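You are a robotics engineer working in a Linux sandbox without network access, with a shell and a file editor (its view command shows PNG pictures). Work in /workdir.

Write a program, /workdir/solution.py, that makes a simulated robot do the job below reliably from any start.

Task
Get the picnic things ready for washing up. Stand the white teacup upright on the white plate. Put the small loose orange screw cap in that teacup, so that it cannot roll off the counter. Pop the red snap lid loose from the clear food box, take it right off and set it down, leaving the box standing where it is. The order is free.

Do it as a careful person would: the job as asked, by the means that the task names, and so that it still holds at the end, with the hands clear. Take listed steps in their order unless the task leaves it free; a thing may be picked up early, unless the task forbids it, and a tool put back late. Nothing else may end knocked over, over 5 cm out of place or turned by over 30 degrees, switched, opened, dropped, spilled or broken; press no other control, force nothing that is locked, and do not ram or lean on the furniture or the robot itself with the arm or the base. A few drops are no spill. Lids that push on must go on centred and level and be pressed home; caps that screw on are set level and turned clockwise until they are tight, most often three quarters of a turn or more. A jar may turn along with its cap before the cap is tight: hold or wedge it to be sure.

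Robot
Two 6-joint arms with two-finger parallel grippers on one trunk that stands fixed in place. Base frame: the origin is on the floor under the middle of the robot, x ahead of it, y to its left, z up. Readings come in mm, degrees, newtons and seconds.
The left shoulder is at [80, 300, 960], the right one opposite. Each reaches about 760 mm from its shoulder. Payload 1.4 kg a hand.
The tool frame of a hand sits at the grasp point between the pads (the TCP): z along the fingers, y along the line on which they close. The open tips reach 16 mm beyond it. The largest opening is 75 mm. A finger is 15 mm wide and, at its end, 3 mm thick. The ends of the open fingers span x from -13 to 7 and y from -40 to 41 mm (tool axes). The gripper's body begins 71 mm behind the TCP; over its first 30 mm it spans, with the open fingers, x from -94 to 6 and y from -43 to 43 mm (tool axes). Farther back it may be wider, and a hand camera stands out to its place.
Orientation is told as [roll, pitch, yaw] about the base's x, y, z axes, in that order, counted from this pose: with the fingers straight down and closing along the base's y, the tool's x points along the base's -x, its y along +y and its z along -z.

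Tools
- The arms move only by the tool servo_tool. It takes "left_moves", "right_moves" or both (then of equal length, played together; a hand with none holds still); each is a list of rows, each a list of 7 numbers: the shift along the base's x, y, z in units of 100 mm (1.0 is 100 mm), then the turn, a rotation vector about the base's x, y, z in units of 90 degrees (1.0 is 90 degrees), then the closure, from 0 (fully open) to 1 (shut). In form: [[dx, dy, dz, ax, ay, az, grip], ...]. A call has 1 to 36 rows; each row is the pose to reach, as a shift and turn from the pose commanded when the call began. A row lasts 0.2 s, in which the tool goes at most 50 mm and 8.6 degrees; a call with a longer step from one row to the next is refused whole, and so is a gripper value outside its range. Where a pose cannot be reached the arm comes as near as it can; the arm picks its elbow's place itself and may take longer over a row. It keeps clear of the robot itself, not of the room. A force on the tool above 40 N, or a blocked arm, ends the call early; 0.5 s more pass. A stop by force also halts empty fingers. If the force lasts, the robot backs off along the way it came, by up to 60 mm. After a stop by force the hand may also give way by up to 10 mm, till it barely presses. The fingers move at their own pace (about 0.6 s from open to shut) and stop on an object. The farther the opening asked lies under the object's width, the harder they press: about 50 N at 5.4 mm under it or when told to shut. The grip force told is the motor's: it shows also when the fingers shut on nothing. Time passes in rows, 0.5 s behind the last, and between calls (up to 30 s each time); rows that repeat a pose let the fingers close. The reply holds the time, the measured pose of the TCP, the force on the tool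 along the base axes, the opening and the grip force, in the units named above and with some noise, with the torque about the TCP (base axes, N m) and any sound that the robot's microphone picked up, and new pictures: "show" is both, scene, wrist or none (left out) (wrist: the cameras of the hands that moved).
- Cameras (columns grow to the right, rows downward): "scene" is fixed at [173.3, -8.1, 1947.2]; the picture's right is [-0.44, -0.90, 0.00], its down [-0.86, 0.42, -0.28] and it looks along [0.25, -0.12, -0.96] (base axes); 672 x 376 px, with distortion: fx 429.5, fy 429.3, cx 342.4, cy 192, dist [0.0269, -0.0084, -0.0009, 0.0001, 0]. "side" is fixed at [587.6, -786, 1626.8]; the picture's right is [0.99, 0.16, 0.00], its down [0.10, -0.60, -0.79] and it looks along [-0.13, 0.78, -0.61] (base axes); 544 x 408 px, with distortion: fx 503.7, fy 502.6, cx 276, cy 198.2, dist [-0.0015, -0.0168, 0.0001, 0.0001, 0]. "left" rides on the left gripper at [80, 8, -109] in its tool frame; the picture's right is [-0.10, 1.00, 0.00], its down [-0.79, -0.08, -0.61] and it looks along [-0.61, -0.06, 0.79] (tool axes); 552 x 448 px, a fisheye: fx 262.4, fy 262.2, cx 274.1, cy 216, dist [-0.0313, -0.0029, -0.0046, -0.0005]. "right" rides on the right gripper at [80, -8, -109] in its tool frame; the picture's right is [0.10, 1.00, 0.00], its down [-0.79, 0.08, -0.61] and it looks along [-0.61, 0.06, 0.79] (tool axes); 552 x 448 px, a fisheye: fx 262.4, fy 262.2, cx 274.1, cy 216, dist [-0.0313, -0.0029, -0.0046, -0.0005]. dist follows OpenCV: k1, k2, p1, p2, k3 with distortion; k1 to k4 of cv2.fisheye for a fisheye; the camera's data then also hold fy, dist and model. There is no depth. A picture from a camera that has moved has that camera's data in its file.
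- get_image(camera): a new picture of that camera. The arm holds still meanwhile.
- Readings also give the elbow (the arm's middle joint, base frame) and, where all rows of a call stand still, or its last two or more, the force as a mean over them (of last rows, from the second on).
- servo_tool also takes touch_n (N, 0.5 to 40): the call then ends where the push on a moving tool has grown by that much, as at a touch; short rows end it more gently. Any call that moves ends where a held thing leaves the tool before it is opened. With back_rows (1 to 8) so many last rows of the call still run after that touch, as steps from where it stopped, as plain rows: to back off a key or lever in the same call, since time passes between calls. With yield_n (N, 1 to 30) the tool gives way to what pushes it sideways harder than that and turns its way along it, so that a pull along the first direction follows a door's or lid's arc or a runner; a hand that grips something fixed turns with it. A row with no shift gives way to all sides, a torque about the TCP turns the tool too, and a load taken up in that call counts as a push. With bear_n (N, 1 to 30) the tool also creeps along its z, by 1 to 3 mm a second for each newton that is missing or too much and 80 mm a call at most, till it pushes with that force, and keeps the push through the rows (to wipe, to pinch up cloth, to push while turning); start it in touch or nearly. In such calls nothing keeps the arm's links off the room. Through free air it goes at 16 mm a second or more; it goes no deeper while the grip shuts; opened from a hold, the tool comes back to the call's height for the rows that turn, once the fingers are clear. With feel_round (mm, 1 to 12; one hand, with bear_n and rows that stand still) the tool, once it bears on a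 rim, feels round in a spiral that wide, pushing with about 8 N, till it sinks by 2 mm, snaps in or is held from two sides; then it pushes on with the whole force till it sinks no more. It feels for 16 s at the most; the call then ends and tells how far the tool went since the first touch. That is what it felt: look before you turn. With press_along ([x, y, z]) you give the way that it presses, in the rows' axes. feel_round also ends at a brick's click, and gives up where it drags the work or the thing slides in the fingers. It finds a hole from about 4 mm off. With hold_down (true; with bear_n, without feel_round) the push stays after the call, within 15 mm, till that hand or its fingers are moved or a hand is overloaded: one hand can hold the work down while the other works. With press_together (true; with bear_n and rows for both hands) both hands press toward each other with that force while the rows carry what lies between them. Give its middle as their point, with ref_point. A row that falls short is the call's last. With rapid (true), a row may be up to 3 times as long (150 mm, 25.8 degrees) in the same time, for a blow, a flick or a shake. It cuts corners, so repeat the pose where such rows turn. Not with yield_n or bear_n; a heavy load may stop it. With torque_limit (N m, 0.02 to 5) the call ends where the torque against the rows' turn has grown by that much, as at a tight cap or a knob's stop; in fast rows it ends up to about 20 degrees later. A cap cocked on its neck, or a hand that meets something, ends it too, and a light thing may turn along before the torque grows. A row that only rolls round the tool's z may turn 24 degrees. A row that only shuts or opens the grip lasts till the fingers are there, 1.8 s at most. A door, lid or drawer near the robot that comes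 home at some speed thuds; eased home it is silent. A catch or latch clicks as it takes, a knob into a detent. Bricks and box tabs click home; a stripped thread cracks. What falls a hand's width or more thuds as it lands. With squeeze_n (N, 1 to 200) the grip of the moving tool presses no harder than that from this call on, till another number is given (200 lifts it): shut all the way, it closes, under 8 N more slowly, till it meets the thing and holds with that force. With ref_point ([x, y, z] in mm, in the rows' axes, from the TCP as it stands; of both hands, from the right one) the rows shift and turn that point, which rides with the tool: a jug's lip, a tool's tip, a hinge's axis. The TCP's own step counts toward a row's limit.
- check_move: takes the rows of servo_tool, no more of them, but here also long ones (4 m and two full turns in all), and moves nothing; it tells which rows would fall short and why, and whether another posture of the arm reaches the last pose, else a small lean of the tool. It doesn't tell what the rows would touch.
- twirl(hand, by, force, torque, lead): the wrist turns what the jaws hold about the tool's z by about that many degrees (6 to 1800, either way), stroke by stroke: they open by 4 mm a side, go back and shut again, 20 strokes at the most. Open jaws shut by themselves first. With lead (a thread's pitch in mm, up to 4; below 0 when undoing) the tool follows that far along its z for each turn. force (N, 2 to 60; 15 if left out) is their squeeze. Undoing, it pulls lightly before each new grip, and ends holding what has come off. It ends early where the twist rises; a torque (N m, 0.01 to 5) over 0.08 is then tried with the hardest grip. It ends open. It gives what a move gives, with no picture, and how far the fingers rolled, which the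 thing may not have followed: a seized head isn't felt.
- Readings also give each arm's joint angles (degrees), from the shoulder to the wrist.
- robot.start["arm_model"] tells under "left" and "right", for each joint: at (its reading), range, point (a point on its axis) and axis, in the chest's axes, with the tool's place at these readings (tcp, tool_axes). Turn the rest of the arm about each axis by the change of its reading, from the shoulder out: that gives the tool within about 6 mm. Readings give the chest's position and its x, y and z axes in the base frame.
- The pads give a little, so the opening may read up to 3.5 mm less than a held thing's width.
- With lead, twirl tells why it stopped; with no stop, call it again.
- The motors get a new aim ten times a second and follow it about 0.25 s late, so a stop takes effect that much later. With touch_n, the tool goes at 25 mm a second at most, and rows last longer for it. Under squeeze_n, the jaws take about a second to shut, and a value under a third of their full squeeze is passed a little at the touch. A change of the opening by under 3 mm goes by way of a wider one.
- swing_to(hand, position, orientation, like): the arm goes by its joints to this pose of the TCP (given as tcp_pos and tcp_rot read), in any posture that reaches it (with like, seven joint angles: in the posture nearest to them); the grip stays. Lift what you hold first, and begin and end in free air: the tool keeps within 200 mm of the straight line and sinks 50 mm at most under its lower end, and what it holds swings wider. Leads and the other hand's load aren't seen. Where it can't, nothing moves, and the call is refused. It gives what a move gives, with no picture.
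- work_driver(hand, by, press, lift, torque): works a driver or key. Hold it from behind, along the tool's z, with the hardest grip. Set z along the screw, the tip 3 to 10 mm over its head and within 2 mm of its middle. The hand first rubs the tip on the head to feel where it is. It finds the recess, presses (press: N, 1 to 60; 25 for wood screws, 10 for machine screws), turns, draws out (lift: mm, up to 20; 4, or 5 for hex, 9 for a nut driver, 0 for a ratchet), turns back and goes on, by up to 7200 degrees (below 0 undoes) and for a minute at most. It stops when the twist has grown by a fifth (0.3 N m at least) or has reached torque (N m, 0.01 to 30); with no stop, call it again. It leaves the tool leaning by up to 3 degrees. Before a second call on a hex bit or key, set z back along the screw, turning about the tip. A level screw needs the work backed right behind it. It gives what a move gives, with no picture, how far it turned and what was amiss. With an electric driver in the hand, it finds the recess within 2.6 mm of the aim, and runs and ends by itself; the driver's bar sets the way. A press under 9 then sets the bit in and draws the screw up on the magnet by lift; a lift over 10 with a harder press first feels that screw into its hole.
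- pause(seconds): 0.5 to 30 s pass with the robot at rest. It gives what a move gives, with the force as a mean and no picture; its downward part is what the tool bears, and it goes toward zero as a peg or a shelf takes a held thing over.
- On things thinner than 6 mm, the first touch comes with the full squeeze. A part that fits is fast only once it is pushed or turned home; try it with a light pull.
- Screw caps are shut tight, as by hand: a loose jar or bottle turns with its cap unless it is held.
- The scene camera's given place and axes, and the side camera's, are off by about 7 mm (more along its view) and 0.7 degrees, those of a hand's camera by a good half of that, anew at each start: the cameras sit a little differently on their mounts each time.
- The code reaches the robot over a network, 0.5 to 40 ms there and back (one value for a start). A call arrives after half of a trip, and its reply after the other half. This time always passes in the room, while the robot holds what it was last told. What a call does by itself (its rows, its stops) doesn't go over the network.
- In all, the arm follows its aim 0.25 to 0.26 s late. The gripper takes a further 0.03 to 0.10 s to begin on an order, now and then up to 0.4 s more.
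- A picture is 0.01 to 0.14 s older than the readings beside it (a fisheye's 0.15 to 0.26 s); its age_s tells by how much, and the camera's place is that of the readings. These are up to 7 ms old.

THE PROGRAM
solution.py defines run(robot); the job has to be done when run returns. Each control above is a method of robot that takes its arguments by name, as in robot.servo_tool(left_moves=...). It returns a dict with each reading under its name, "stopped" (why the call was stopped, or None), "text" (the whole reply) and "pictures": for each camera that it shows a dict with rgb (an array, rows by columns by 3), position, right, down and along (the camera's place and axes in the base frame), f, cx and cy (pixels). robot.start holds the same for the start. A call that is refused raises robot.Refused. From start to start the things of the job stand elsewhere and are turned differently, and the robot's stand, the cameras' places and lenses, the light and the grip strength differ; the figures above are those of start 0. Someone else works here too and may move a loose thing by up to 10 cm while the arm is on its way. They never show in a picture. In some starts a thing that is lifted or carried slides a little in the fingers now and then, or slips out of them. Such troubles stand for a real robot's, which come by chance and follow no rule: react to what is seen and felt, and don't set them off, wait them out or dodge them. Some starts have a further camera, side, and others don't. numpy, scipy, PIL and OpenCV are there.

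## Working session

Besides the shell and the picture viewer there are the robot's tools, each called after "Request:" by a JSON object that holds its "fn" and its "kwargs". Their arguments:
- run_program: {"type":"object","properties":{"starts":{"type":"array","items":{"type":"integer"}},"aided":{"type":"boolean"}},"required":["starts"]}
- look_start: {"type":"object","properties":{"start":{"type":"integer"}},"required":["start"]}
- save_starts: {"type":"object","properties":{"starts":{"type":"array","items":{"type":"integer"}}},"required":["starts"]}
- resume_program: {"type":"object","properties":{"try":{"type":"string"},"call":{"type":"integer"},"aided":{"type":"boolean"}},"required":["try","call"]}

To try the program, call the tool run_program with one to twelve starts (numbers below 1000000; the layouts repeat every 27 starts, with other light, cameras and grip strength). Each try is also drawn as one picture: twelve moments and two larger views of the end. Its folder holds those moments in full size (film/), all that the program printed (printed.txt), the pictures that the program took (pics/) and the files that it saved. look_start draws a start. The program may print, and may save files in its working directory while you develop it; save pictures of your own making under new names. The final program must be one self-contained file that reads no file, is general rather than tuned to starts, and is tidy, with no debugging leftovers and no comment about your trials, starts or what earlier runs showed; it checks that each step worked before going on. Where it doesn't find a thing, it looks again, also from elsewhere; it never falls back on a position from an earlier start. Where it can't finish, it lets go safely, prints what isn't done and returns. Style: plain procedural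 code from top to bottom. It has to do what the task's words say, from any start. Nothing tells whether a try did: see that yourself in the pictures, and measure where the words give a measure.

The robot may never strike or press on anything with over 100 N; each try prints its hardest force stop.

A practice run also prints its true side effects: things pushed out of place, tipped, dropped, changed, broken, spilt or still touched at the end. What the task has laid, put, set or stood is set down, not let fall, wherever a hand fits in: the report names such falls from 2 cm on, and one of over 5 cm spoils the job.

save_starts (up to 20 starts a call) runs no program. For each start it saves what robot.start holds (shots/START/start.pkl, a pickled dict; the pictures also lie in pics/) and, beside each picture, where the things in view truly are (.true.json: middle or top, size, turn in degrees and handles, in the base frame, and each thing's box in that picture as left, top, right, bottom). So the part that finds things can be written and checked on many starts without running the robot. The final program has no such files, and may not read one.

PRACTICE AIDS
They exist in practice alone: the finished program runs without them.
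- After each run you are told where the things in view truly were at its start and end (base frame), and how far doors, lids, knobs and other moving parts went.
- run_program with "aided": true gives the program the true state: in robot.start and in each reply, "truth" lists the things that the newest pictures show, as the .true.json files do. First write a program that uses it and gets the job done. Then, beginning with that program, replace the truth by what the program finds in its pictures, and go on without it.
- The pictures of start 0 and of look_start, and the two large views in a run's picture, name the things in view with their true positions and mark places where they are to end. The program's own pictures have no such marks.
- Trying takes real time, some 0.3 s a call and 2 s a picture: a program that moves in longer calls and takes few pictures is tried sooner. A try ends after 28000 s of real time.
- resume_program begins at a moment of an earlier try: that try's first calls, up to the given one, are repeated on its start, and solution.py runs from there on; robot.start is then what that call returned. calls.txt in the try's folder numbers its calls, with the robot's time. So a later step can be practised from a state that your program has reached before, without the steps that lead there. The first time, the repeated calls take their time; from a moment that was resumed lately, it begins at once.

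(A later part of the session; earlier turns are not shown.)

```bash
cd /workdir; sed -n 1,520p solution.py
```

```text
"""Picnic things: cap into the teacup, teacup onto the plate, snap lid off the food box.

The things are found from above and checked by the hand's camera before each grip. The cap goes
into the cup, the cup is carried by its wall, and the lid is levered loose and lifted by its rim.
After each step a picture from above tells what is done; what is not is tried again.

Units are mm and degrees, in the base frame. A pose is a pair (TCP, rotation matrix).
"""
import re

import cv2
import numpy as np
from scipy.optimize import least_squares
from scipy.spatial.transform import Rotation

HANDS = ("left", "right")
OTHER = {"left": "right", "right": "left"}
UP = np.array([0.0, 0.0, 1.0])
DOWN = np.diag([-1.0, 1.0, -1.0])

# The counter and the sizes of the things.
COUNTER = 914.0
FRONT_EDGE = 370.0
BACK_ROW = 715.0
PLATE_RADIUS, PLATE_HEIGHT, PLATE_FLOOR = 99.5, 20.0, 9.0
PLATE_SLOPE = [55.0, 95.0], [PLATE_FLOOR, PLATE_HEIGHT]  # radii, and the heights there
CUP_RADIUS, CUP_HEIGHT, CUP_FLOOR, CUP_TAPER = 43.0, 62.0, 8.0, 8.0
CUP_PROFILE = np.array([[18, 0], [19, 4], [29, 12], [36, 23], [40, 38], [43, 62.0]])
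CAP_RADIUS, CAP_HEIGHT = 13.5, 16.0
LID_LENGTH, LID_WIDTH, LID_CORNER, LID_HEIGHT, LID_SEAT = 168.0, 96.0, 28.0, 17.0, 51.0
LID_FLAPS = 4.0  # how high the flaps at its corners keep the lid over the counter
LEAST_HOLD = {"cap": 11.0, "cup": 1.2, "box": 61.0, "lid": 11.0}  # openings under which a grip has failed

# The arms: links, limits and friction of yaw, shoulder, elbow, wrist, swing and roll.
ARM_BASE = {"left": np.array([60.0, 300.0, 960.0]), "right": np.array([60.0, -300.0, 960.0])}
SHOULDER_OFFSET, ELBOW_BEND = 20.0, 13.78
LINKS = np.array([264.0, 252.3, 74.0])
WRIST_TO_TCP = np.array([44.3, 0.0, 166.2])
JOINT_LOW = np.array([-120.0, -88.0, 28.0, -88.0, 2.0, -118.0])
JOINT_HIGH = np.array([120.0, 118.0, 175.0, 88.0, 178.0, 118.0])
JOINT_STOPS = JOINT_LOW + [0, 0.3, -9, 0.3, 0.3, 0.3], JOINT_HIGH - 0.3
FRICTION = np.array([0.2, 0.55, 0.45, 0.4, 0.3, 0.3])
FULL_OPENING = 75.0
FINGER_OUTLINE = np.array([
    [8.3, 23.2, -62.7], [8.3, 22.1, -54.7], [8.3, 6.8, -17.7], [8.3, 3.2, -0.7], [8.3, 1.9, 9.9],
    [6.8, 0, 13.1], [-1.2, 0, 13.8], [-14.4, 0, 2.3], [-25.5, 0, -14.7], [-39.4, 0, -35.7]])

S = {}  # what is known at present: readings, calibration, places of the things


# ---------------------------------------------------------------- geometry and kinematics

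def about(axis, degrees):
    """Rotation about the x, y or z axis (0, 1 or 2)."""
    c, s = np.cos(np.radians(degrees)), np.sin(np.radians(degrees))
    i, j = (axis + 1) % 3, (axis + 2) % 3
    rot = np.eye(3)
    rot[i, i], rot[i, j], rot[j, i], rot[j, j] = c, -s, s, c
    return rot


def turn(vector):
    return Rotation.from_rotvec(np.radians(vector)).as_matrix()


def turn_between(first, second):
    return np.degrees(Rotation.from_matrix(second @ first.T).as_rotvec())


def heading(degrees):
    return about(2, degrees)[:, 0]


def bearing(vector):
    return np.degrees(np.arctan2(vector[1], vector[0]))


def wrap(degrees):
    return (degrees + 180) % 360 - 180


def gap(first, second):
    """Distance as seen from above."""
    return np.linalg.norm(np.asarray(first)[..., :2] - np.asarray(second)[..., :2], axis=-1)


def attitude(azimuth, tilt, roll=0.0):
    """The tool pointing toward azimuth, raised by tilt from straight down."""
    return about(2, azimuth) @ about(1, -tilt) @ about(2, roll) @ DOWN


def pose_with(tool_point, place, rot):
    """The pose that puts a point of the tool frame at a place."""
    return place - rot @ tool_point, rot


def shifted(pose, shift):
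    return pose[0] + shift, pose[1]


def forward(hand, q):
    pitch = q[1] + q[2] + q[3]
    slopes = np.radians([q[1], q[1] + q[2] - ELBOW_BEND, pitch])
    wrist = [SHOULDER_OFFSET + LINKS @ np.sin(slopes), 0, LINKS @ np.cos(slopes)]
    plane = about(2, q[0])
    rot = plane @ about(1, pitch - 180) @ about(0, q[4] - 90) @ about(2, q[5]) @ DOWN
    return ARM_BASE[hand] + plane @ wrist + rot @ WRIST_TO_TCP, rot


def inverse(hand, pose):
    """Joint angles of a pose; out of reach, the elbow comes out straight."""
    wrist = pose[0] - pose[1] @ WRIST_TO_TCP - ARM_BASE[hand]
    yaw = bearing(wrist)
    m = about(2, -yaw) @ pose[1] @ DOWN
    pitch = np.arctan2(m[0, 2], m[2, 2]) + np.pi
    out = np.hypot(wrist[0], wrist[1]) - SHOULDER_OFFSET - LINKS[2] * np.sin(pitch)
    rise = wrist[2] - LINKS[2] * np.cos(pitch)
    upper, fore = LINKS[:2]
    bend = np.arccos(np.clip((out**2 + rise**2 - upper**2 - fore**2) / (2 * upper * fore), -1, 1))
    shoulder = np.arctan2(out, rise) - np.arctan2(fore * np.sin(bend), upper + fore * np.cos(bend))
    angles = [shoulder, bend, pitch - shoulder - bend,
              np.arccos(np.clip(m[1, 2], -1, 1)), np.arctan2(m[1, 0], m[1, 1])]
    return np.r_[yaw, np.degrees(angles) + [0, ELBOW_BEND, -ELBOW_BEND, 0, 0]]


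# ---------------------------------------------------------------- cameras

def axes(cam):
    return np.array([cam["right"], cam["down"], cam["along"]], float)


def placed(cam, position, frame):
    return {**cam, "position": position, "right": frame[0], "down": frame[1], "along": frame[2]}


def project(cam, points):
    v = (points - np.asarray(cam["position"])) @ axes(cam).T
    k = cam["dist"]
    if cam.get("model") == "fisheye":
        r = np.hypot(v[..., 0], v[..., 1]) + 1e-9
        t = np.arctan2(r, v[..., 2])
        u = np.minimum(t, 1.3)**2
        s = t * (1 + u * (k[0] + u * (k[1] + u * (k[2] + u * k[3])))) / r
        x, y = v[..., 0] * s, v[..., 1] * s
    else:
        a, b = v[..., 0] / v[..., 2], v[..., 1] / v[..., 2]
        u = a * a + b * b
        s = 1 + u * (k[0] + u * (k[1] + u * k[4]))
        x = a * s + 2 * k[2] * a * b + k[3] * (u + 2 * a * a)
        y = b * s + 2 * k[3] * a * b + k[2] * (u + 2 * b * b)
    return np.stack([cam["cx"] + cam["f"] * x, cam["cy"] + cam["fy"] * y], -1)


def in_view(cam, pixels):
    height, width = cam["rgb"].shape[:2]
    x, y = pixels[..., 0], pixels[..., 1]
    seen = (x > 1) & (x < width - 2) & (y > 1) & (y < height - 2)
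    if cam.get("model") == "fisheye":
        seen &= np.hypot(x - cam["cx"], y - cam["cy"]) < cam["f"]
    return seen


def sample(image, pixels):
    return cv2.remap(image, pixels.astype(np.float32), None, cv2.INTER_LINEAR)


def top_view(cam, image, z, xs, ys):
    """The image laid onto the level plane at z (rows along x), and where it is in view."""
    x, y = np.meshgrid(xs, ys, indexing="ij")
    pixels = project(cam, np.dstack([x, y, np.full(x.shape, z)]))
    return sample(image, pixels), in_view(cam, pixels)


# ---------------------------------------------------------------- calibration
# The readings and the cameras' given places are off. Each hand picture is matched with the
# scene picture by the counter's grain; a Kalman filter turns the matches into the errors of
# the scene camera (turn, shift) and of each arm (joints, hand, and a part that comes and goes).

CELL = 2.0
MAP_X, MAP_Y = np.arange(FRONT_EDGE - 20, 900, CELL), np.arange(-760, 600, CELL)
SCENE_SPREAD = [0.6, 0.6, 0.6, 6, 6, 10]
ARM_SPREAD = [0.8, 0.7, 1.3, 2.5, 1.8, 1.8, 0.4, 0.4, 0.4, 1, 1, 1.5, 0.4, 6, 6, 3]
PASSING_SPREAD = np.array([0.35, 0.35, 0.35, 1.0, 1.0, 1.0])
ARM_ERRORS = {"left": np.arange(6, 28), "right": np.arange(28, 50)}
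BACKLASH = np.array([0.22, 0.06, 0.06, 0.12, 0.24, 0.22])
SAG = np.array([0, 0, 0, 0.6, 0.6, 0])


def note_pose(hand, pose):
    change = inverse(hand, pose) - inverse(hand, S["read"].get(hand, pose))
    S["slack"][hand] = np.clip(S["slack"][hand] + change / 0.3, -1, 1)
    S["read"][hand] = pose


def note(reply):
    """Take in a reply's readings."""
    S["reply"] = reply
    for hand in HANDS:
        rot = Rotation.from_euler("xyz", reply[hand + "_tcp_rot"], degrees=True).as_matrix()
        note_pose(hand, (np.array(reply[hand + "_tcp_pos"], float), rot @ DOWN))


def read_joints(hand):
    return inverse(hand, S["read"][hand])


def opening(hand):
    return S["reply"][hand + "_opening"]


def joint_errors(hand, q, e):
    """Offsets, backlash on the side of the last motion, and the wrist's sag."""
    pitch, swing = np.radians([q[1:4].sum(), q[4]])
    moment = np.array([0, 0, 0, np.sin(pitch), -np.cos(pitch) * np.cos(swing), 0])
    return e[:6] - (1 + e[12]) * BACKLASH * S["slack"][hand] + SAG * moment


def corrected(hand, q, errors):
    e = errors[ARM_ERRORS[hand]]
    place, rot = forward(hand, q + joint_errors(hand, q, e))
    return place + rot @ e[9:12] + e[13:16] + e[19:], turn(e[16:19]) @ rot @ turn(e[6:9])


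def true_pose(hand):
    return corrected(hand, read_joints(hand), S["errors"])


def joints_for(hand, pose):
    """The joint readings at which the hand truly has this pose."""
    e = S["errors"][ARM_ERRORS[hand]]
    rot = turn(-e[16:19]) @ pose[1] @ turn(-e[6:9])
    q = inverse(hand, (pose[0] - rot @ e[9:12] - e[13:16] - e[19:], rot))
    return q - joint_errors(hand, q, e)


def scene_camera(cam, errors):
    return placed(cam, np.asarray(cam["position"]) + errors[3:6], axes(cam) @ turn(errors[:3]).T)


def hand_camera(hand, cam, errors):
    place, rot = corrected(hand, read_joints(hand), errors)
    offset, frame = S["mount"][hand]
    return placed(cam, place + rot @ offset, frame @ rot.T)


def measure_mount(hand, cam):
    """The camera's place in the tool frame, from the outline of the fingers in its picture."""
    place, rot = S["read"][hand]
    cam = placed(cam, (cam["position"] - place) @ rot, axes(cam) @ rot)
    points, steps = [], []
    for side in (1, -1):
        corners = (FINGER_OUTLINE + [0, opening(hand) / 2, 0]) * [1, side, 1]
        for a, b in zip(corners[:-1], corners[1:]):
            points.append(a + (np.arange(8) + 0.5)[:, None] / 8 * (b - a))
            steps.append(np.tile((b - a) * 0.01 * side, (8, 1)))
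    points, steps = np.vstack(points), np.vstack(steps)
    light = np.log(cv2.GaussianBlur(cam["rgb"].astype(np.float32), (0, 0), 0.6) + 20)
    light = 3 * light - 2 * light.mean(2, keepdims=True)
    along = project(cam, points + steps) - project(cam, points)
    length = np.linalg.norm(along, axis=1, keepdims=True)
    across = 0.8 * along[:, ::-1] * [1, -1] / length
    weight = np.sqrt(length.reshape(-1, 8).mean(1))
    best = np.zeros(3)
    for span, wide, deep in ((10, 21, 7), (1.5, 7, 9), (0.4, 5, 7)):
        ticks = np.linspace(-span, span, wide)
        grid = np.stack(np.meshgrid(ticks, ticks, np.linspace(-1.5 * span, 1.5 * span, deep)), -1)
        shifts = best + grid.reshape(-1, 3) @ axes(cam)
        pixels = project(cam, points + shifts[:, None])
        edge = sample(light, pixels + across) - sample(light, pixels - across)
        edge = np.linalg.norm(edge.reshape(len(shifts), -1, 8, 3).mean(2), axis=2)
        best = shifts[(np.sqrt(edge + 0.02) @ weight).argmax()]
    return cam["position"] - best, axes(cam)


def grain(gray, seen):
    """Band-passed log brightness: the counter's pattern without light and shade."""
    weight = seen.astype(np.float32)
    light = np.log(gray + 8) * weight
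    fine, broad = (cv2.GaussianBlur(light, (0, 0), s) / (cv2.GaussianBlur(weight, (0, 0), s) + 1e-4)
                   for s in (0.7, 4))
    return np.clip(fine - broad, -0.5, 0.5) * weight


def gray_of(cam):
    return cam["rgb"].astype(np.float32).mean(2)


def peak_offset(before, peak, after):
    return 0.5 * (before - after) / (before - 2 * peak + after - 1e-9)


def match_grain(scene, cam, search, half=11):
    """Places of the same patches of counter, as the scene camera and as the hand camera have them."""
    centre = cam["position"]
    span = min(330, 3.5 * (centre[2] - COUNTER) + 90)
    xs, ys = MAP_X[abs(MAP_X - centre[0]) < span], MAP_Y[abs(MAP_Y - centre[1]) < span]
    if min(len(xs), len(ys)) < 3 * half:
        return np.zeros((2, 0, 3))
    wide = [v[0] + CELL * np.arange(-search, len(v) + search) for v in (xs, ys)]
    pattern = grain(*top_view(scene, gray_of(scene), COUNTER, *wide))
    fine = [v[0] + CELL / 2 * (np.arange(2 * len(v)) - 0.5) for v in (xs, ys)]
    view, seen = top_view(cam, gray_of(cam), COUNTER, *fine)
    view = cv2.resize(cv2.GaussianBlur(view, (0, 0), 1.5), (len(ys), len(xs)), interpolation=cv2.INTER_AREA)
    seen = seen[::2, ::2] & seen[1::2, 1::2]
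    view, size, pairs = grain(view, seen), 2 * half + 1, []
    for i in range(0, len(xs) - size, half):
        for j in range(0, len(ys) - size, half):
            patch = view[i:i + size, j:j + size]
            if seen[i:i + size, j:j + size].mean() < 0.9 or patch.std() < 0.02:
                continue
            window = pattern[i:i + size + 2 * search, j:j + size + 2 * search]
            fit = cv2.matchTemplate(window, patch, cv2.TM_CCOEFF_NORMED)
            a, b = np.unravel_index(fit.argmax(), fit.shape)
            if fit[a, b] > 0.5 and 0 < min(a, b) and max(a, b) < 2 * search:
                shift = [a - search + peak_offset(*fit[a - 1:a + 2, b]),
                         b - search + peak_offset(*fit[a, b - 1:b + 2]), 0]
                spot = np.array([xs[i + half], ys[j + half], COUNTER])
                pairs.append([spot + CELL * np.array(shift), spot])
    return np.array(pairs).reshape(-1, 2, 3).transpose(1, 0, 2)


def plane_slopes(cam, spots):
    """How points seen on the counter move as the camera turns and shifts: (n, 2, 6)."""
    rays = spots - cam["position"]
    moves = np.stack([np.radians(np.cross(e, rays)) for e in np.eye(3)] + [e + 0 * rays for e in np.eye(3)], -1)
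    return moves[:, :2] - (rays[:, :2] / rays[:, 2:])[..., None] * moves[:, 2:]


def camera_slopes(hand, cam, errors):
    """How the hand camera turns and shifts with each error: (6, errors)."""
    slopes = np.zeros((6, len(errors)))
    here = hand_camera(hand, cam, errors)
    for k in ARM_ERRORS[hand]:
        there = hand_camera(hand, cam, errors + 0.01 * np.eye(len(errors))[k])
        slopes[:, k] = 100 * np.r_[turn_between(axes(here).T, axes(there).T), there["position"] - here["position"]]
    return slopes


def calibrate(hand, shot):
    """Learn from a hand picture; tells how many patches of counter agreed."""
    passing = ARM_ERRORS[hand][16:]
    q = read_joints(hand)
    keep = np.ones(len(S["errors"]))
    keep[passing] = 0.9 * np.exp(-np.abs(q - S["looked_from"].get(hand, q)).sum() / 60)
    prior, spread = S["errors"] * keep, S["spread"] * np.outer(keep, keep)
    spread[passing, passing] += (1 - keep[passing]**2) * PASSING_SPREAD**2
    S["errors"], S["spread"], S["looked_from"][hand] = prior, spread, q
    errors, agreed = prior, 0
    for search, tolerance in ((24, 5.0), (8, 3.0), (4, 1.5))[S["good_looks"][hand] >= 3:]:
        scene, cam = scene_camera(S["scene"], errors), hand_camera(hand, shot, errors)
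        there, here = match_grain(scene, cam, search)
        if len(here) < 10:
            return 0
        _, inliers = cv2.findHomography(*[(v - cam["position"])[:, :2] for v in (here, there)], cv2.RANSAC, tolerance)
        if inliers is None or inliers.sum() < 10:
            return 0
        there, here = there[inliers[:, 0] > 0], here[inliers[:, 0] > 0]
        slopes = plane_slopes(cam, here) @ camera_slopes(hand, shot, errors)
        slopes[..., :6] = -plane_slopes(scene, there)
        miss = (there - here)[:, :2] + slopes @ (errors - prior)
        noise = (0.6 + (gap(here, cam["position"]) / 300)**2) * np.sqrt(max(1, len(here) / 40))
        left = np.zeros(len(here))
        for _ in range(4):
            weight = 1 / noise**2 / (1 + left**2)
            certainty = np.linalg.inv(spread) + np.einsum("n,nai,naj->ij", weight, slopes, slopes)
            change = np.linalg.solve(certainty, np.einsum("n,nai,na->i", weight, slopes, miss))
            left = np.linalg.norm(miss - slopes @ change, axis=1)
        errors, agreed = prior + change, int((left < 1.5).sum())
    surprise = change @ np.linalg.solve(spread, change)
    if agreed < 10 or surprise > 2 * agreed + 20:
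        return 0
    S["errors"], S["spread"] = errors, np.linalg.inv(certainty)
    S["good_looks"][hand] += agreed >= 25
    return agreed


def begin_calibration(start):
    spread = np.r_[SCENE_SPREAD, ARM_SPREAD, PASSING_SPREAD, ARM_SPREAD, PASSING_SPREAD]
    S.update(read={}, scene=start["pictures"]["scene"], errors=np.zeros(len(spread)),
             spread=np.diag(spread**2), looked_from={}, good_looks=dict.fromkeys(HANDS, 0),
             slack={hand: np.zeros(6) for hand in HANDS})
    note(start)
    S["mount"] = {hand: measure_mount(hand, start["pictures"][hand]) for hand in HANDS}
    for hand in HANDS:
        calibrate(hand, start["pictures"][hand])


# ---------------------------------------------------------------- finding the things
# A thing's place is [x, y, z of its foot, yaw]. Its outline is fitted to the edges of its tint.

EDGE_CONTRAST = {"plate": 0.3, "cup": 0.3, "cap": 0.3, "lid": 0.4}
LEAST_SCORE = {"plate": 0.4, "cup": 0.48, "cap": 0.3}
LEAST_SHARE = {"plate": 0.55, "cup": 0.68, "cap": 0.55, "lid": 0.55}
ROUND_THINGS = {"plate": (PLATE_RADIUS, PLATE_HEIGHT, 7), "cup": (CUP_RADIUS, CUP_HEIGHT, 14),
                "cap": (CAP_RADIUS, 11, 8)}  # radius and height of the rim, and the margin around it
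# How firmly a fit keeps to its guess of x, y, z, yaw and two tilts, as mm of outline for each mm or degree.
STANDING = np.array([0, 0, np.inf, 0, np.inf, np.inf])
RAISED = np.array([0, 0, 0, 0, np.inf, np.inf])
ASKEW = np.array([0.1, 0.1, 0.1, 0.2, 0.1, 0.4])
HANGING = np.array([3, 3, 0.03, 0, 3, 3])
HANDLE = np.array([[54, 0, 57], [59, 0, 55], [63, 0, 51], [65, 0, 45.0]])


def ring(radius, z, count=48):
    angles = np.linspace(0, 2 * np.pi, count, endpoint=False)
    return np.c_[radius * np.cos(angles), radius * np.sin(angles), np.full(count, z)]


def shape_of(thing):
    if thing == "plate":
        return np.vstack([ring(PLATE_RADIUS, PLATE_HEIGHT - 2), ring(PLATE_RADIUS - 1, PLATE_HEIGHT)])
    if thing == "cup":
        return np.vstack([ring(r, z) for r, z in CUP_PROFILE])
    if thing == "cap":
        return np.vstack([ring(CAP_RADIUS, 0), ring(CAP_RADIUS - 0.5, CAP_HEIGHT)])
    half_sides = np.array([LID_LENGTH, LID_WIDTH, 0]) / 2 - [LID_CORNER, LID_CORNER, 0]
    levels = ((0, 0), (0, LID_HEIGHT - 5), (1.5, LID_HEIGHT - 1.5), (5, LID_HEIGHT))
    corners = np.vstack([ring(LID_CORNER - inset, z) for inset, z in levels])
    return corners + np.sign(corners) * half_sides


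def axes_at(place):
    """A place may have two tilts after its yaw."""
    return about(2, place[3]) @ about(1, place[4]) @ about(0, place[5]) if len(place) > 4 else about(2, place[3])


def at_place(points, place):
    return points @ axes_at(place).T + place[:3]


def tint(cam, thing):
    """An image in which the thing stands out by its colour."""
    red, green, blue = cv2.split(cv2.GaussianBlur(cam["rgb"].astype(np.float32), (0, 0), 0.6))
    r, g, b = np.log(red + 12), np.log(green + 12), np.log(blue + 12)
    if thing == "cap":
        hue = np.minimum(r - b, 2.2 * (g - b) + 0.2)
        strength = np.log(np.maximum(np.minimum(red - blue, 2.5 * (green - blue) + 20), 0) + 15)
        # From above, glare may leave the cap's top pale, but brighter than the counter.
        return (hue + strength) / 2 if "fingers" in cam else 0.2 * hue + 0.45 * strength + 0.6 * r
    if thing == "lid":
        return np.minimum(r - g, r - 2 * g + b)
    return np.minimum(r, b)


def outline(cam, points, count=72):
    """Evenly spread points on the silhouette, and its outward normals in the picture."""
    rays = points - cam["position"]
    ahead = rays.mean(0) / np.linalg.norm(rays.mean(0))
    across = np.linalg.svd(ahead[None])[2][1:]
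    flat = rays @ across.T / np.maximum(rays @ ahead, 1)[:, None]
    hull = cv2.convexHull(flat.astype(np.float32), returnPoints=False)[:, 0]
    hull = np.r_[hull, hull[0]]
    way = np.r_[0, np.cumsum(np.linalg.norm(np.diff(flat[hull], axis=0), axis=1))]
    marks = np.linspace(0, way[-1], count, endpoint=False)
    edge = np.stack([np.interp(marks, way, points[hull, k]) for k in range(3)], 1)
    pixels = project(cam, edge)
    normals = (np.roll(pixels, -1, 0) - np.roll(pixels, 1, 0))[:, ::-1] * [1, -1]
    normals /= np.linalg.norm(normals, axis=1, keepdims=True) + 1e-9
    return edge, normals * np.sign((normals * (pixels - pixels.mean(0))).sum())


def unhidden(cam, pixels):
    """Which pixels are in view and not covered by the camera's own fingers."""
    seen = in_view(cam, pixels)
    if "fingers" in cam:
        seen &= sample(cam["fingers"], pixels.reshape(1, -1, 2)).reshape(seen.shape) == 0
    return seen


def fit_outline(cam, thing, guess, reach, firmness=STANDING):
    """The place that fits best within reach of the guess, and the share of the outline seen there."""
    image, shape, place = tint(cam, thing), shape_of(thing), np.array(guess, float)
    pixels_per_mm = cam["f"] / np.linalg.norm(place[:3] - cam["position"])
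    free = (np.isfinite(firmness) & ((np.arange(6) != 3) | (thing == "lid")))[:len(place)]
    firmness = np.where(free, firmness[:len(place)], 0) * pixels_per_mm
    spans = [1, 1, 0.6, 0.3, 0.15, 0.15] if free[2] else [1, 0.6, 0.3, 0.15]
    for span in np.maximum(np.array(spans) * reach * pixels_per_mm, 2.5):
        edge, normals = outline(cam, at_place(shape, place))
        pixels = project(cam, edge)
        offsets = np.arange(-span - 1.5, span + 1.6, 0.25)
        probes = pixels[:, None] + offsets[:, None] * normals[:, None]
        values, seen = sample(image, probes), unhidden(cam, probes)
        drop = (values[:, :-12] - values[:, 12:]) * (seen[:, :-12] & seen[:, 12:])
        sharp = (values[:, 3:-9] - values[:, 9:-3]) * (drop > EDGE_CONTRAST[thing])
        offset = offsets[6:-6][(sharp * (1 - 0.4 * (offsets[6:-6] / span)**2)).argmax(1)]
        found = sharp.max(1) > 0
        if found.sum() < 12:
            return np.array(guess, float), 0.0
        local = (edge - place[:3]) @ axes_at(place)

        def misses(change):
            tried = place + change * free
            moved = project(cam, at_place(local, tried)) - pixels
            return np.r_[((moved * normals).sum(1) - offset)[found], 0.05 * change + firmness * (tried - guess)]

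        fit = least_squares(misses, np.zeros(len(place)), loss="cauchy", f_scale=max(0.8, span / 3))
        place = place + fit.x * free
        agree = np.abs(fit.fun[:found.sum()]) < 1 + (1 + 0.012 * np.ptp(shape[:, 0])) * pixels_per_mm
        share = agree.sum() / max(unhidden(cam, pixels).sum(), len(pixels) / 2)
    return place, share


def handle_direction(cam, place):
    image, yaws, scores = tint(cam, "cup"), np.arange(-180, 180, 4), []
    for yaw in yaws:
        rows = np.stack([at_place(HANDLE + [0, side, 0], np.r_[place[:3], yaw]) for side in (0, -11, 11)])
        middle, one, other = sample(image, project(cam, rows))
        scores.append((middle - 0.7 * np.maximum(one, other) - 0.3 * np.minimum(one, other)).mean())
    return yaws[np.argmax(scores)]


def guesses_for(cam, thing, foot):
    """Likely places of a thing anywhere on the front part of the counter."""
    xs, ys = np.arange(FRONT_EDGE - 120, BACK_ROW + 150, 2.5), np.arange(-700, 700, 2.5)
    allowed = ((xs > FRONT_EDGE) & (xs < BACK_ROW + 15))[:, None] & (abs(ys) < 560)
    if thing == "lid":
        view, seen = top_view(cam, tint(cam, thing), foot + LID_HEIGHT - 5, xs, ys)
        red = cv2.morphologyEx(((view > 0.45) & seen).astype(np.uint8), cv2.MORPH_CLOSE, np.ones((5, 5)))
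        blobs = cv2.findContours(red, cv2.RETR_EXTERNAL, cv2.CHAIN_APPROX_NONE)[0]
        guesses = []
```

```bash
cd /workdir; sed -n 520,1060p solution.py
```

```text
        guesses = []
        for blob in sorted(blobs, key=cv2.contourArea, reverse=True)[:2]:
            corners = cv2.boxPoints(cv2.minAreaRect(blob))[:, ::-1] * 2.5 + [xs[0], ys[0]]
            long_side = max(np.diff(corners[:3], axis=0), key=np.linalg.norm)
            if np.linalg.norm(long_side) > 0.6 * LID_LENGTH:
                guesses.append(np.r_[corners.mean(0), foot, bearing(long_side)])
        return guesses
    radius, height, margin = ROUND_THINGS[thing]
    view, seen = top_view(cam, tint(cam, thing), foot + height, xs, ys)
    view, steps = cv2.GaussianBlur(view, (0, 0), 0.8), []
    for way in ring(1, 0, 24)[:, :2]:
        inner, outer = (np.round(way * r / 2.5).astype(int) for r in (radius - 6.5, radius + margin))
        steps.append((np.roll(view, inner, (0, 1)) - np.roll(view, outer, (0, 1))) * np.roll(seen, outer, (0, 1)))
    # Look-alikes, the white inside of a mug and the orange print on a bag, have blue around them.
    colour = top_view(cam, cam["rgb"], foot + height, xs, ys)[0]
    not_blue = (colour[..., 2] < 1.3 * colour[..., 0] + 15).astype(np.uint8)
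    allowed = allowed & seen & (cv2.distanceTransform(not_blue, cv2.DIST_L2, 3) > 39 / 2.5)
    score, guesses = np.sort(steps, 0)[4:12].mean(0) * allowed, []
    while score.max() > LEAST_SCORE[thing] and len(guesses) < 6:
        i, j = np.unravel_index(score.argmax(), score.shape)
        guesses.append(np.array([xs[i], ys[j], foot, 0.0]))
        cv2.circle(score, (int(j), int(i)), int(radius / 2.5) + 4, 0, -1)
    return guesses


def colours(cam, place, radius, z):
    return sample(cam["rgb"], project(cam, at_place(ring(radius, z), place))[None])[0].astype(float)


def is_orange(colour):
    r, g, b = np.moveaxis(colour.astype(float), -1, 0)
    return (r > np.minimum(b + 88, 2.6 * b + 10)) & (r > 1.15 * g) & (g > 1.15 * b)


def looks_right(cam, thing, place):
    if thing == "lid":
        return True
    radius, height, _ = ROUND_THINGS[thing]
    colour = np.median(colours(cam, place, radius * (0.5 if thing == "cap" else 0.85), height), axis=0)
    return is_orange(colour) if thing == "cap" else colour[2] > 0.62 * colour[0]


def find(cam, thing, foot):
    """The thing's place in a picture, or None."""
    for guess in guesses_for(cam, thing, foot):
        place, share = fit_outline(cam, thing, guess, 6 if thing == "cap" else 12)
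        if share > LEAST_SHARE[thing] and looks_right(cam, thing, place):
            if thing == "cup":
                place[3] = handle_direction(cam, place)
            return place
    return None


def find_cup_on_plate(cam, plate):
    """White on white, the cup shows from above as a bright rim round a shaded inside."""
    spots = block(np.arange(-64, 65, 2), np.arange(-64, 65, 2), [PLATE_FLOOR]) + plate[:3]
    inside, rim = (sample(tint(cam, "cup"), project(cam, spots[:, None] + ring(radius, CUP_HEIGHT, 32)))
                   for radius in (35, 42))
    score = np.sort(rim - inside)[:, 3:16].mean(1)
    return np.r_[spots[score.argmax()], 0] if score.max() > 0.045 else None


def cap_in_cup(cam, cup):
    """Whether enough orange shows through the cup's mouth."""
    mouth = block(np.arange(-36, 37, 1.5), np.arange(-36, 37, 1.5), [CUP_HEIGHT])
    pixels = project(cam, cup[:3] + mouth[gap(mouth, np.zeros(3)) < 36])
    orange = is_orange(sample(cam["rgb"], pixels[None])[0]) & unhidden(cam, pixels)
    return bool(orange.sum() * 1.5**2 > 90)


def warmth(cam, points):
    """How much redder than blue these points look. The clear box is greyer than the counter."""
    colour = np.log(sample(cam["rgb"], project(cam, points)) + 10.0)
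    return colour[..., 0] - colour[..., 2]


def box_foot_height(cam, box):
    """How high over the counter the box's near wall ends, seen from the front."""
    axis, heights = box_axis(box), np.arange(-22, 48)
    foot = box[:3] - 37 * heading(axis - 90) + np.outer(np.linspace(-45, 25, 36), heading(axis))
    profile = np.median(warmth(cam, foot + heights[:, None, None] * UP), axis=1)
    return heights[10 + np.convolve(profile, np.repeat([-1, 1], 10), "valid").argmax()]


def open_box_showing(cam, box):
    """Whether the box stands open at its place, seen from above."""
    inside = block(np.arange(-60, 61, 3), np.arange(-30, 31, 3), [LID_SEAT])
    counter = block(np.arange(FRONT_EDGE + 20, 600, 6), np.arange(-400, 300, 6), [COUNTER])
    greyness = 1 - np.median(warmth(cam, at_place(inside, box)[None])) / np.median(warmth(cam, counter[None]))
    return greyness > 0.15


# ---------------------------------------------------------------- room around the hand

def line(*corners, spacing=6.0):
    corners = np.array(corners, float)
    return np.vstack([np.linspace(a, b, int(np.linalg.norm(b - a) / spacing) + 2)
                      for a, b in zip(corners[:-1], corners[1:])])


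def block(xs, ys, zs):
    return np.stack(np.meshgrid(xs, ys, zs), -1).reshape(-1, 3).astype(float)


FINGER = np.vstack([
    line([8, 0, 12], [8, 0, -58]), line([8, 2, 12], [8, 7, -18], [8, 23, -58]),
    line([0, 0, 14], [-14, 0, 2], [-39, 0, -36], [-88, 0, -58]),
    line([0, 2, 14], [-14, 3, 2], [-25, 6, -15], [-39, 13, -36], [-88, 23, -58], [8, 23, -58])])
BODY = np.vstack([
    block(np.linspace(-94, 6, 5), np.linspace(-52, 52, 5), [-68, -100]),
    block([62, 98], [-24, 0, 24], [-95, -128]), block([25, 45], [-15, 15], [-105]),
    block([-84, -44, -4], [-38, 0, 38], [-135, -170, -205])])


def finger_points(width, side):
    return (FINGER + [0, width / 2, 0]) * [1, side, 1]


def hand_points(pose, width, load=()):
    points = np.vstack([finger_points(width, 1), finger_points(width, -1), BODY, np.reshape(load, (-1, 3))])
    return points @ pose[1].T + pose[0]


def room_to(thing, place, points):
    """Distance of each point from a thing; the cup is hollow."""
    x, y, z = ((points - place[:3]) @ about(2, place[3])).T
    r = np.hypot(x, y)
    if thing == "cup":
        wall = line([0, CUP_FLOOR - 2], *(CUP_PROFILE[2:] - [1.5, 1]), spacing=3)
        body = np.hypot(r[:, None] - wall[:, 0], z[:, None] - wall[:, 1]).min(1) - 1.5
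        return np.minimum(body, np.hypot(np.maximum(np.hypot(x - 54, z - 43) - 11, 0), y) - 5 + 99 * (r < 40))
    if thing == "plate":
        return np.maximum(r - PLATE_RADIUS, z - np.interp(r, *PLATE_SLOPE))
    if thing == "cap":
        return np.maximum(r - CAP_RADIUS, z - CAP_HEIGHT)
    beside = np.max([abs(x) - LID_LENGTH / 2, abs(y) - LID_WIDTH / 2, (abs(x) + abs(y) - 115) * 0.707], 0)
    return np.maximum(beside, z - LID_HEIGHT - (LID_SEAT if thing == "box" else 0))


def room(points, ignore=()):
    """The least distance of the points from the things and from the row of things at the back."""
    least = np.maximum(BACK_ROW + 10 - points[:, 0], points[:, 2] - COUNTER - 250).min()
    for thing, place in S["places"].items():
        if thing not in ignore:
            least = min(least, room_to(thing, place, points).min())
    return least


def headroom(points):
    """The least height of the points over the counter."""
    return np.maximum(points[:, 2] - COUNTER, FRONT_EDGE - points[:, 0]).min()


def freedom(hand, *poses):
    """How many degrees the joints stay from their limits at these poses."""
    q = np.array([joints_for(hand, pose) for pose in poses])
    return np.minimum(q - JOINT_LOW, JOINT_HIGH - q).min()


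def azimuth_to(hand, place):
    return bearing(place[:3] - ARM_BASE[hand])


# ---------------------------------------------------------------- moving and looking

PARKED = {"left": np.array([42.0, 2, 91, 82, 90, 0]), "right": np.array([-42.0, 2, 91, 82, 90, 0])}


def reachable(q):
    """The nearest joint readings within the limits. A too straight elbow is bent without lowering the hand."""
    bend = max(JOINT_LOW[2] - q[2], 0)
    return np.clip(q + bend * np.array([0, -0.49, 1, -0.51, 0, 0]), *JOINT_STOPS)


def listen(reply):
    """The lid pops as it comes loose and snaps as it goes on."""
    for sound in re.findall("pop|snap", str(reply.get("heard"))):
        S["latched"] = sound == "snap"


def send(hand, aims, **options):
    """Command these poses, a row each. Tells whether the call ran through."""
    for first in range(0, len(aims), 20):
        place, rot = S["aim"][hand]
        part = aims[first:first + 20]
        rows = [[*((p - place) / 100), *(turn_between(rot, r) / 90), S["closure"][hand]] for p, r in part]
        reply = S["robot"].servo_tool(**{hand + "_moves": np.array(rows).tolist()}, **options)
        note(reply)
        S["aim"][hand] = part[-1]
        listen(reply)
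        if reply["stopped"] or "out of reach" in reply["text"]:
            S["aim"][hand] = S["read"][hand]
            return False
    return True


def follow(hand, path, speed=44.0, trim=False):
    """Move through these joint readings, at speed mm a row at most, leading by the joints' friction."""
    start, aim = read_joints(hand), inverse(hand, S["aim"][hand])
    side = S["friction"][hand]
    lead = aim - start - side
    if not trim:
        most = 1.6 if hand in S["load"] else 0.25
        lead = np.clip(lead, -most, most)
    aims = [aim]
    for a, b in zip([start, *path], path):
        side = np.where(abs(b - a) > 0.06, FRICTION * np.sign(b - a), side)
        aims += list(np.linspace(a, b, 12)[1:] + lead + side)
    poses = [forward(hand, q) for q in aims]
    effort = np.cumsum([0] + [max(np.linalg.norm(b[0] - a[0]) / speed, np.linalg.norm(turn_between(a[1], b[1])) / 7.6)
                              + 1e-6 for a, b in zip(poses, poses[1:])])
    marks = effort[-1] * (1 - np.cos(np.linspace(0, np.pi, int(effort[-1] * np.pi / 2) + 2)[1:])) / 2
    rows = np.stack([np.interp(np.r_[marks, marks[-1]], effort, q) for q in np.transpose(aims)], 1)
    ran = send(hand, [forward(hand, q) for q in np.clip(rows, *JOINT_STOPS)])
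    S["friction"][hand] = np.clip(aims[-1] - read_joints(hand) - lead, -FRICTION, FRICTION) * ran
    if not ran:
        raise RuntimeError(f"the {hand} arm was stopped: {S['reply']['stopped'] or 'out of reach'}")


def between(first, second, spacing=20.0):
    """Poses on the straight way from one to the other, without the first."""
    change = turn_between(first[1], second[1])
    count = int(max(np.linalg.norm(second[0] - first[0]) / spacing, np.linalg.norm(change) / 8)) + 1
    shares = np.linspace(0, 1, count + 1)[1:]
    return [(first[0] + s * (second[0] - first[0]), turn(s * change) @ first[1]) for s in shares]


def straight(hand, *poses, speed=15.0):
    way = [p for a, b in zip([true_pose(hand), *poses], poses) for p in between(a, b)]
    follow(hand, [reachable(joints_for(hand, p)) for p in way], speed)


def settle(hand, pose, tolerance=1.5, tries=3):
    """Trim what is left of the way to a pose; tells how far off the hand stays."""
    for left in range(tries, -1, -1):
        place, rot = true_pose(hand)
        miss = np.linalg.norm(pose[0] - place)
        if left == 0 or miss < tolerance and np.linalg.norm(turn_between(rot, pose[1])) < 2:
            return miss
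        follow(hand, [reachable(joints_for(hand, pose))], 15, trim=True)


def travel(hand, goal):
    """Go to these joint readings through free air, by way of a higher level where needed."""
    start, goal, best = read_joints(hand), reachable(goal), None
    width, load = max(opening(hand), FULL_OPENING * (1 - S["closure"][hand])), S["load"].get(hand, ())
    for lift in (0, 4, 8, 13, 20):
        rise = np.array([0, lift, 0, 0, 0, 0])
        path = [start - rise, goal - rise, goal] if lift else [goal]
        poses = [corrected(hand, q, S["errors"]) for a, b in zip([start, *path], path)
                 for q in np.linspace(a, b, int(abs(b - a).max() / 3) + 2)]
        clouds = [hand_points(pose, width, load) for pose in poses]
        free = np.array([min(room(c), headroom(c)) for c in clouds])
        track = np.array([pose[0] for pose in poses])
        need = [free[end] + 0.15 * np.linalg.norm(track - track[end], axis=1) - 3 for end in (0, -1)]
        spare = (free - np.minimum(np.minimum(*need), 28)).min()
        if best is None or spare > best[0]:
            best = spare, path
        if spare >= 0:
            break
    follow(hand, best[1])
    # After falling short, the robot may count the rows from another pose than the one on record.
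    if np.linalg.norm(forward(hand, goal)[0] - S["read"][hand][0]) > 14:
        S["aim"][hand] = S["read"][hand]
        follow(hand, [goal])


def set_fingers(hand, width, **options):
    S["closure"][hand] = 1 - width / FULL_OPENING
    aim = S["aim"][hand]
    if not send(hand, [aim] * (7 if width == 0 else 3), **options) and not S["reply"]["stopped"]:
        S["aim"][hand] = aim[0], S["read"][hand][1]


def keep_hold(hand, thing, place):
    """From now on the thing's points ride with the hand."""
    pose = true_pose(hand)
    S["taken"][hand] = thing, place, pose
    S["load"][hand] = (at_place(shape_of(thing)[::4], place) - pose[0]) @ pose[1]
    S["places"].pop(thing, None)


def let_go(hand, width):
    set_fingers(hand, width)
    S["load"].pop(hand, None)


def park(hand):
    if abs(read_joints(hand) - PARKED[hand]).max() > 8:
        travel(hand, PARKED[hand])


def go_over(hand, pose):
    """Go to a pose in free air, with the other hand out of the way."""
    park(OTHER[hand])
    travel(hand, joints_for(hand, pose))


def picture(camera):
    reply = S["robot"].get_image(camera=camera)
    listen(reply)
    return reply["pictures"][camera]


def look_from_above():
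    cam = scene_camera(picture("scene"), S["errors"])
    return cam


def look(hand):
    """A picture of the hand's camera, placed by the counter's grain, with the fingers masked."""
    cam = picture(hand)
    calibrate(hand, cam)
    cam = hand_camera(hand, cam, S["errors"])
    place, rot = true_pose(hand)
    cam["fingers"] = np.zeros(cam["rgb"].shape[:2], np.uint8)
    for side in (1, -1):
        pixels = project(cam, finger_points(opening(hand), side) @ rot.T + place)
        cv2.fillConvexPoly(cam["fingers"], cv2.convexHull(np.round(pixels).astype(np.int32)), 255)
    cam["fingers"] = cv2.dilate(cam["fingers"], np.ones((5, 5)))
    return cam


def begin(robot):
    begin_calibration(robot.start)
    S.update(robot=robot, aim=dict(S["read"]), friction={hand: np.zeros(6) for hand in HANDS},
             closure=dict.fromkeys(HANDS, 0.0), load={}, taken={}, places={}, latched=True)


# ---------------------------------------------------------------- choosing the grips

CAP_GRIP = np.array([2.0, 0.0, 8.0])  # in the tool frame; held 10 mm over the cap's foot
CAP_OPEN, CUP_OPEN = 46.0, 32.0
CUP_LIFT = 40.0


def plan_cap_grip(hand, place):
    """The best way to take or set the cap at a place: cost, pose above, pose of the grip, opening."""
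    plans = []
    for tilt in range(15, 50, 4):
        for skew in range(-60, 61, 12):
            grip = pose_with(CAP_GRIP, place[:3] + 10 * UP, attitude(azimuth_to(hand, place) + skew, tilt))
            above = shifted(grip, 40 * UP - 15 * grip[1][:, 2])
            free = freedom(hand, grip, above)
            for width in (CAP_OPEN, 37.0) if free > 2 else ():
                clouds = [hand_points(pose, width) for pose in between(above, grip, 28)]
                clear = min(room(cloud, ["cap"]) for cloud in clouds)
                if clear > 1:
                    cost = tilt + abs(skew) / 4 + 2 * max(0, 8 - free) + 3 * max(0, 12 - clear) + (CAP_OPEN - width)
                    plans.append((cost, above, grip, width))
    return min(plans, key=lambda plan: plan[0], default=None)


def plan_cap_release(hand, cup, load):
    """The deepest way into the cup: how far the cap is left over its floor, pose above, pose within."""
    plans, middle = [], load.mean(0)
    for tilt in range(10, 61, 5):
        rot = attitude(azimuth_to(hand, cup), tilt)
        ahead = heading(azimuth_to(hand, cup))
        way_out = UP - np.tan(np.radians(max(tilt - 18, 0))) * ahead
        for height in range(2, 40, 2):
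            spot = cup[:3] + (CUP_FLOOR + CAP_HEIGHT / 2 + height) * UP
            poses = [pose_with(middle, spot + beyond * ahead, rot) for beyond in range(-6, 22, 3)]
            rooms = [room_to("cup", cup, hand_points(pose, 2 * CAP_RADIUS + 3, load)).min() for pose in poses]
            if max(rooms) > 3.5:
                within = poses[np.argmax(rooms)]
                above = shifted(within, (CUP_HEIGHT - CUP_FLOOR - height + 18) * way_out)
                if freedom(hand, within, above) > 2 and room(hand_points(within, 35), ["cup", "cap"]) > 5:
                    plans.append((max(height, 8) - max(rooms) + tilt / 10, height, above, within))
                    if height >= 8:
                        break
    return min(plans, key=lambda plan: plan[0])[1:] if plans else None


def cup_grip(cup, azimuth, tilt, side):
    """A pinch of the cup's wall, on its left or right as seen along the fingers, as deep as the tilt allows."""
    ahead, depth = heading(azimuth), np.interp(tilt, [35, 62], [18, 10])
    wall = CUP_RADIUS - 1.5 - depth / 8
    beyond = 0.28 * (tilt - 27) + (depth - 10) * np.tan(np.radians(tilt)) / 2
    spot = cup[:3] + (CUP_HEIGHT - depth) * UP + side * wall * heading(azimuth + 90) + beyond * ahead
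    return pose_with(np.array([0, 0, 3.0]), spot, turn(-side * CUP_TAPER * ahead) @ attitude(azimuth, tilt))


def cup_grip_cost(hand, cup, azimuth, tilt, side, lift):
    pose = cup_grip(cup, azimuth, tilt, side)
    free = freedom(hand, pose, shifted(pose, lift * UP))
    if free < 2:
        return np.inf
    cloud = hand_points(pose, CUP_OPEN)
    clear = min(room(cloud, ["cup", "cap"]), headroom(cloud))
    skew = abs(azimuth - azimuth_to(hand, cup))
    return skew / 6 + 2 * max(0, 8 - free) + 2 * max(0, 12 - clear) if clear > 3 else np.inf


def plan_cup_setting(hand, goal, tilt, side):
    """Cost, azimuth and place for setting the cup down; it swings a little outward in the pinch."""
    plans = []
    for short in (8, 16):
        place = goal - short * np.r_[heading(azimuth_to(hand, goal)), 0]
        for azimuth in azimuth_to(hand, goal) + np.arange(-24, 25, 8):
            plans.append((short - 8 + cup_grip_cost(hand, place, azimuth, tilt, side, 40), azimuth, place))
    return min(plans, key=lambda plan: plan[0])


def plan_cup_move(cup, goal):
    """Cost, hand, azimuth, tilt and side of the best grip for taking the cup to the goal."""
    plans = [(np.inf,)]
    for hand in HANDS:
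        for tilt in range(20, 66, 3):
            for side in (1, -1) if tilt < min(plans)[0] else ():
                cost = tilt + plan_cup_setting(hand, goal, tilt, side)[0]
                for azimuth in azimuth_to(hand, cup) + np.arange(-40, 41, 10) if cost < np.inf else ():
                    if abs(wrap(azimuth + 90 * side - cup[3])) > 65:
                        taking = cup_grip_cost(hand, cup, azimuth, tilt, side, 55)
                        plans.append((cost + taking, hand, azimuth, tilt, side))
    return min(plans)


def free_spots(radius, ignore):
    """Places at the front of the counter where it is bare for this far around."""
    xs, ys = np.arange(FRONT_EDGE, BACK_ROW, 5.0), np.arange(-600, 500, 5.0)
    cam = S["overview"]
    view, seen = top_view(cam, cv2.GaussianBlur(cam["rgb"].astype(np.float32), (0, 0), 2), COUNTER, xs, ys)
    brown = np.log((view[..., 0] + 5) / (view[..., 2] + 5))
    bare = seen & (brown > 0.4 * np.median(brown[seen]))
    cells = block(xs, ys, [COUNTER]).reshape(len(ys), len(xs), 3).swapaxes(0, 1)
    for thing, place in S["places"].items():
        if thing in ignore:
            bare |= gap(cells, place) < 2 * CUP_RADIUS
    for thing, place in S["places"].items():
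        if thing not in ignore:
            bare &= room_to(thing, place, cells.reshape(-1, 3)).reshape(bare.shape) > (20 if thing == "cup" else 0)
    bare[[0, -1]] = False
    wide = 5 * cv2.distanceTransform(bare.astype(np.uint8), cv2.DIST_L2, 5) > radius
    return [np.r_[cell, 0] for cell in cells[::2, ::2][wide[::2, ::2]]]


def meeting_spots(thing, radius):
    """Free places of the counter, the easiest for both hands first."""
    spots = sorted(free_spots(radius, [thing]), key=lambda spot: max(gap(spot, ARM_BASE[hand]) for hand in HANDS))
    if not spots:
        raise RuntimeError(f"no free place to pass the {thing} from hand to hand")
    return spots


FINGERTIP = np.array([7.0, 0.0, 13.0])  # in the tool frame, between the two tips
LID_PINCH = np.array([3.0, 0.0, 13.5])
BOX_SKEW, BOX_TILT = 22.5, 43.0
LID_OPEN, RIM_RISE = 50.0, 10.5
PINCH_DEPTH, PINCH_TILT, SETTING_TILT, LID_LIFT = 44.2, 82.0, 68.0, 26.0


def box_axis(box):
    """The bearing of the box's long side, toward the left."""
    return 90 + wrap(2 * box[3] - 180) / 2


def box_grip(box, skew, tilt=BOX_TILT):
    """A slanting grip round the box's right end, the fingers' edges under the lid's rim."""
    axis = box_axis(box)
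    spot = box[:3] - 51.5 * heading(axis) - 7.2 * heading(axis - 90) + 26 * UP
    return pose_with(FINGERTIP, spot, attitude(axis - skew, tilt, 180))


def box_approach(box):
    """The poses that lead to that grip, turned as far as the arm's reach asks for."""
    def free(skew):
        return freedom("right", box_grip(box, skew), box_grip(box, skew, BOX_TILT - 14))
    skew = min(BOX_SKEW + np.arange(-8, 13), key=lambda skew: abs(skew - BOX_SKEW) + 4 * max(0, 5 - free(skew)))
    if free(skew) < -2:
        raise RuntimeError("the box is out of reach")
    ahead, way = heading(box_axis(box) - skew), []
    for back, height, more in ((58, 60, 24), (42, 6, 10), (25, 0, 4), (8, 0, 0), (0, 0, 0)):
        poses = [shifted(box_grip(box, skew + s), height * UP - back * ahead) for s in np.linspace(0, more, 9)]
        way.append(max(poses, key=lambda pose: min(freedom("right", pose), 6)))
    return way


def lid_pinch(lid, depth, tilt=PINCH_TILT):
    """A pinch in the middle of the lid's near side, the tips this far from the lid's middle.

    The hand is held high: the lower finger lifts the rim to the upper one, which so cannot press it home.
    """
    ahead, across = box_axis(lid) - 90, axes_at(lid)[:, 1]
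    height = LID_HEIGHT / 2 + RIM_RISE - np.sign(across[0]) * across[2] * LID_WIDTH / 2
    return pose_with(LID_PINCH, lid[:3] + height * UP - depth * heading(ahead), attitude(ahead, tilt, -90))


def lid_setting(spot):
    """The lid's far edge touches first, as the hand has to slant down to keep clear of the counter."""
    return lid_pinch(spot + [0, 0, LID_FLAPS, 0], PINCH_DEPTH, SETTING_TILT)


def plan_lid_setting(box):
    """The nearest free place for the lid in front of the box."""
    ahead, plans = heading(box_axis(box) - 90), []
    underside = block(np.linspace(-0.5, 0.5, 13) * LID_LENGTH, np.linspace(-0.5, 0.5, 8) * LID_WIDTH, [0])
    for spot in free_spots(LID_WIDTH / 2 + 6, []):
        spot[3] = box[3]
        if (box - spot)[:3] @ ahead > LID_WIDTH + 10 and gap(spot, box) < 330:
            down = lid_setting(spot)
            free = freedom("right", down, shifted(down, -25 * ahead))
            lying = at_place(underside, spot)
            clear = min(room(lying), room(hand_points(down, LID_OPEN)), lying[:, 0].min() - FRONT_EDGE - 12)
            if free > 2 and clear > 8:
                plans.append((gap(spot, box) + 6 * max(0, 20 - clear) + 5 * max(0, 8 - free), spot))
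    if not plans:
        raise RuntimeError("no free place for the lid")
    return min(plans, key=lambda plan: plan[0])[1]


# ---------------------------------------------------------------- keeping track of the things

def views_of(near):
    """Pictures in which to seek a thing: from above first, then from the hands."""
    yield S["overview"]
    for spot in ([] if near is None else [near]) + [[500, -150], [500, 200], [520, 20], [480, -330]]:
        hand = "left" if spot[1] > 0 else "right"
        azimuth = bearing(np.asarray(spot[:2]) - ARM_BASE[hand][:2])
        out = np.clip(gap(spot[:2], ARM_BASE[hand][:2]) - 60, 300, 480)
        go_over(hand, (ARM_BASE[hand] + out * heading(azimuth) + 110 * UP, attitude(azimuth, max(15, (out - 290) / 5))))
        yield look(hand)


def ground_under(place):
    """The height of the counter or the plate at a place."""
    out = gap(place, S["places"]["plate"]) if "plate" in S["places"] else np.inf
    return COUNTER + (np.interp(out, *PLATE_SLOPE) if out < PLATE_RADIUS else 0)


def box_under(lid):
    return np.r_[lid[:2], COUNTER, lid[3]]


def find_in(cam, thing):
    """The place of a thing in a picture, or None. The box is found by its lid."""
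    if thing == "box":
        place = find(cam, "lid", COUNTER + LID_SEAT)
        return None if place is None else box_under(place)
    place = find(cam, thing, COUNTER + (LID_FLAPS if thing == "lid" else 0))
    if thing == "cup" and place is None and "plate" in S["places"] and cam is S["overview"]:
```

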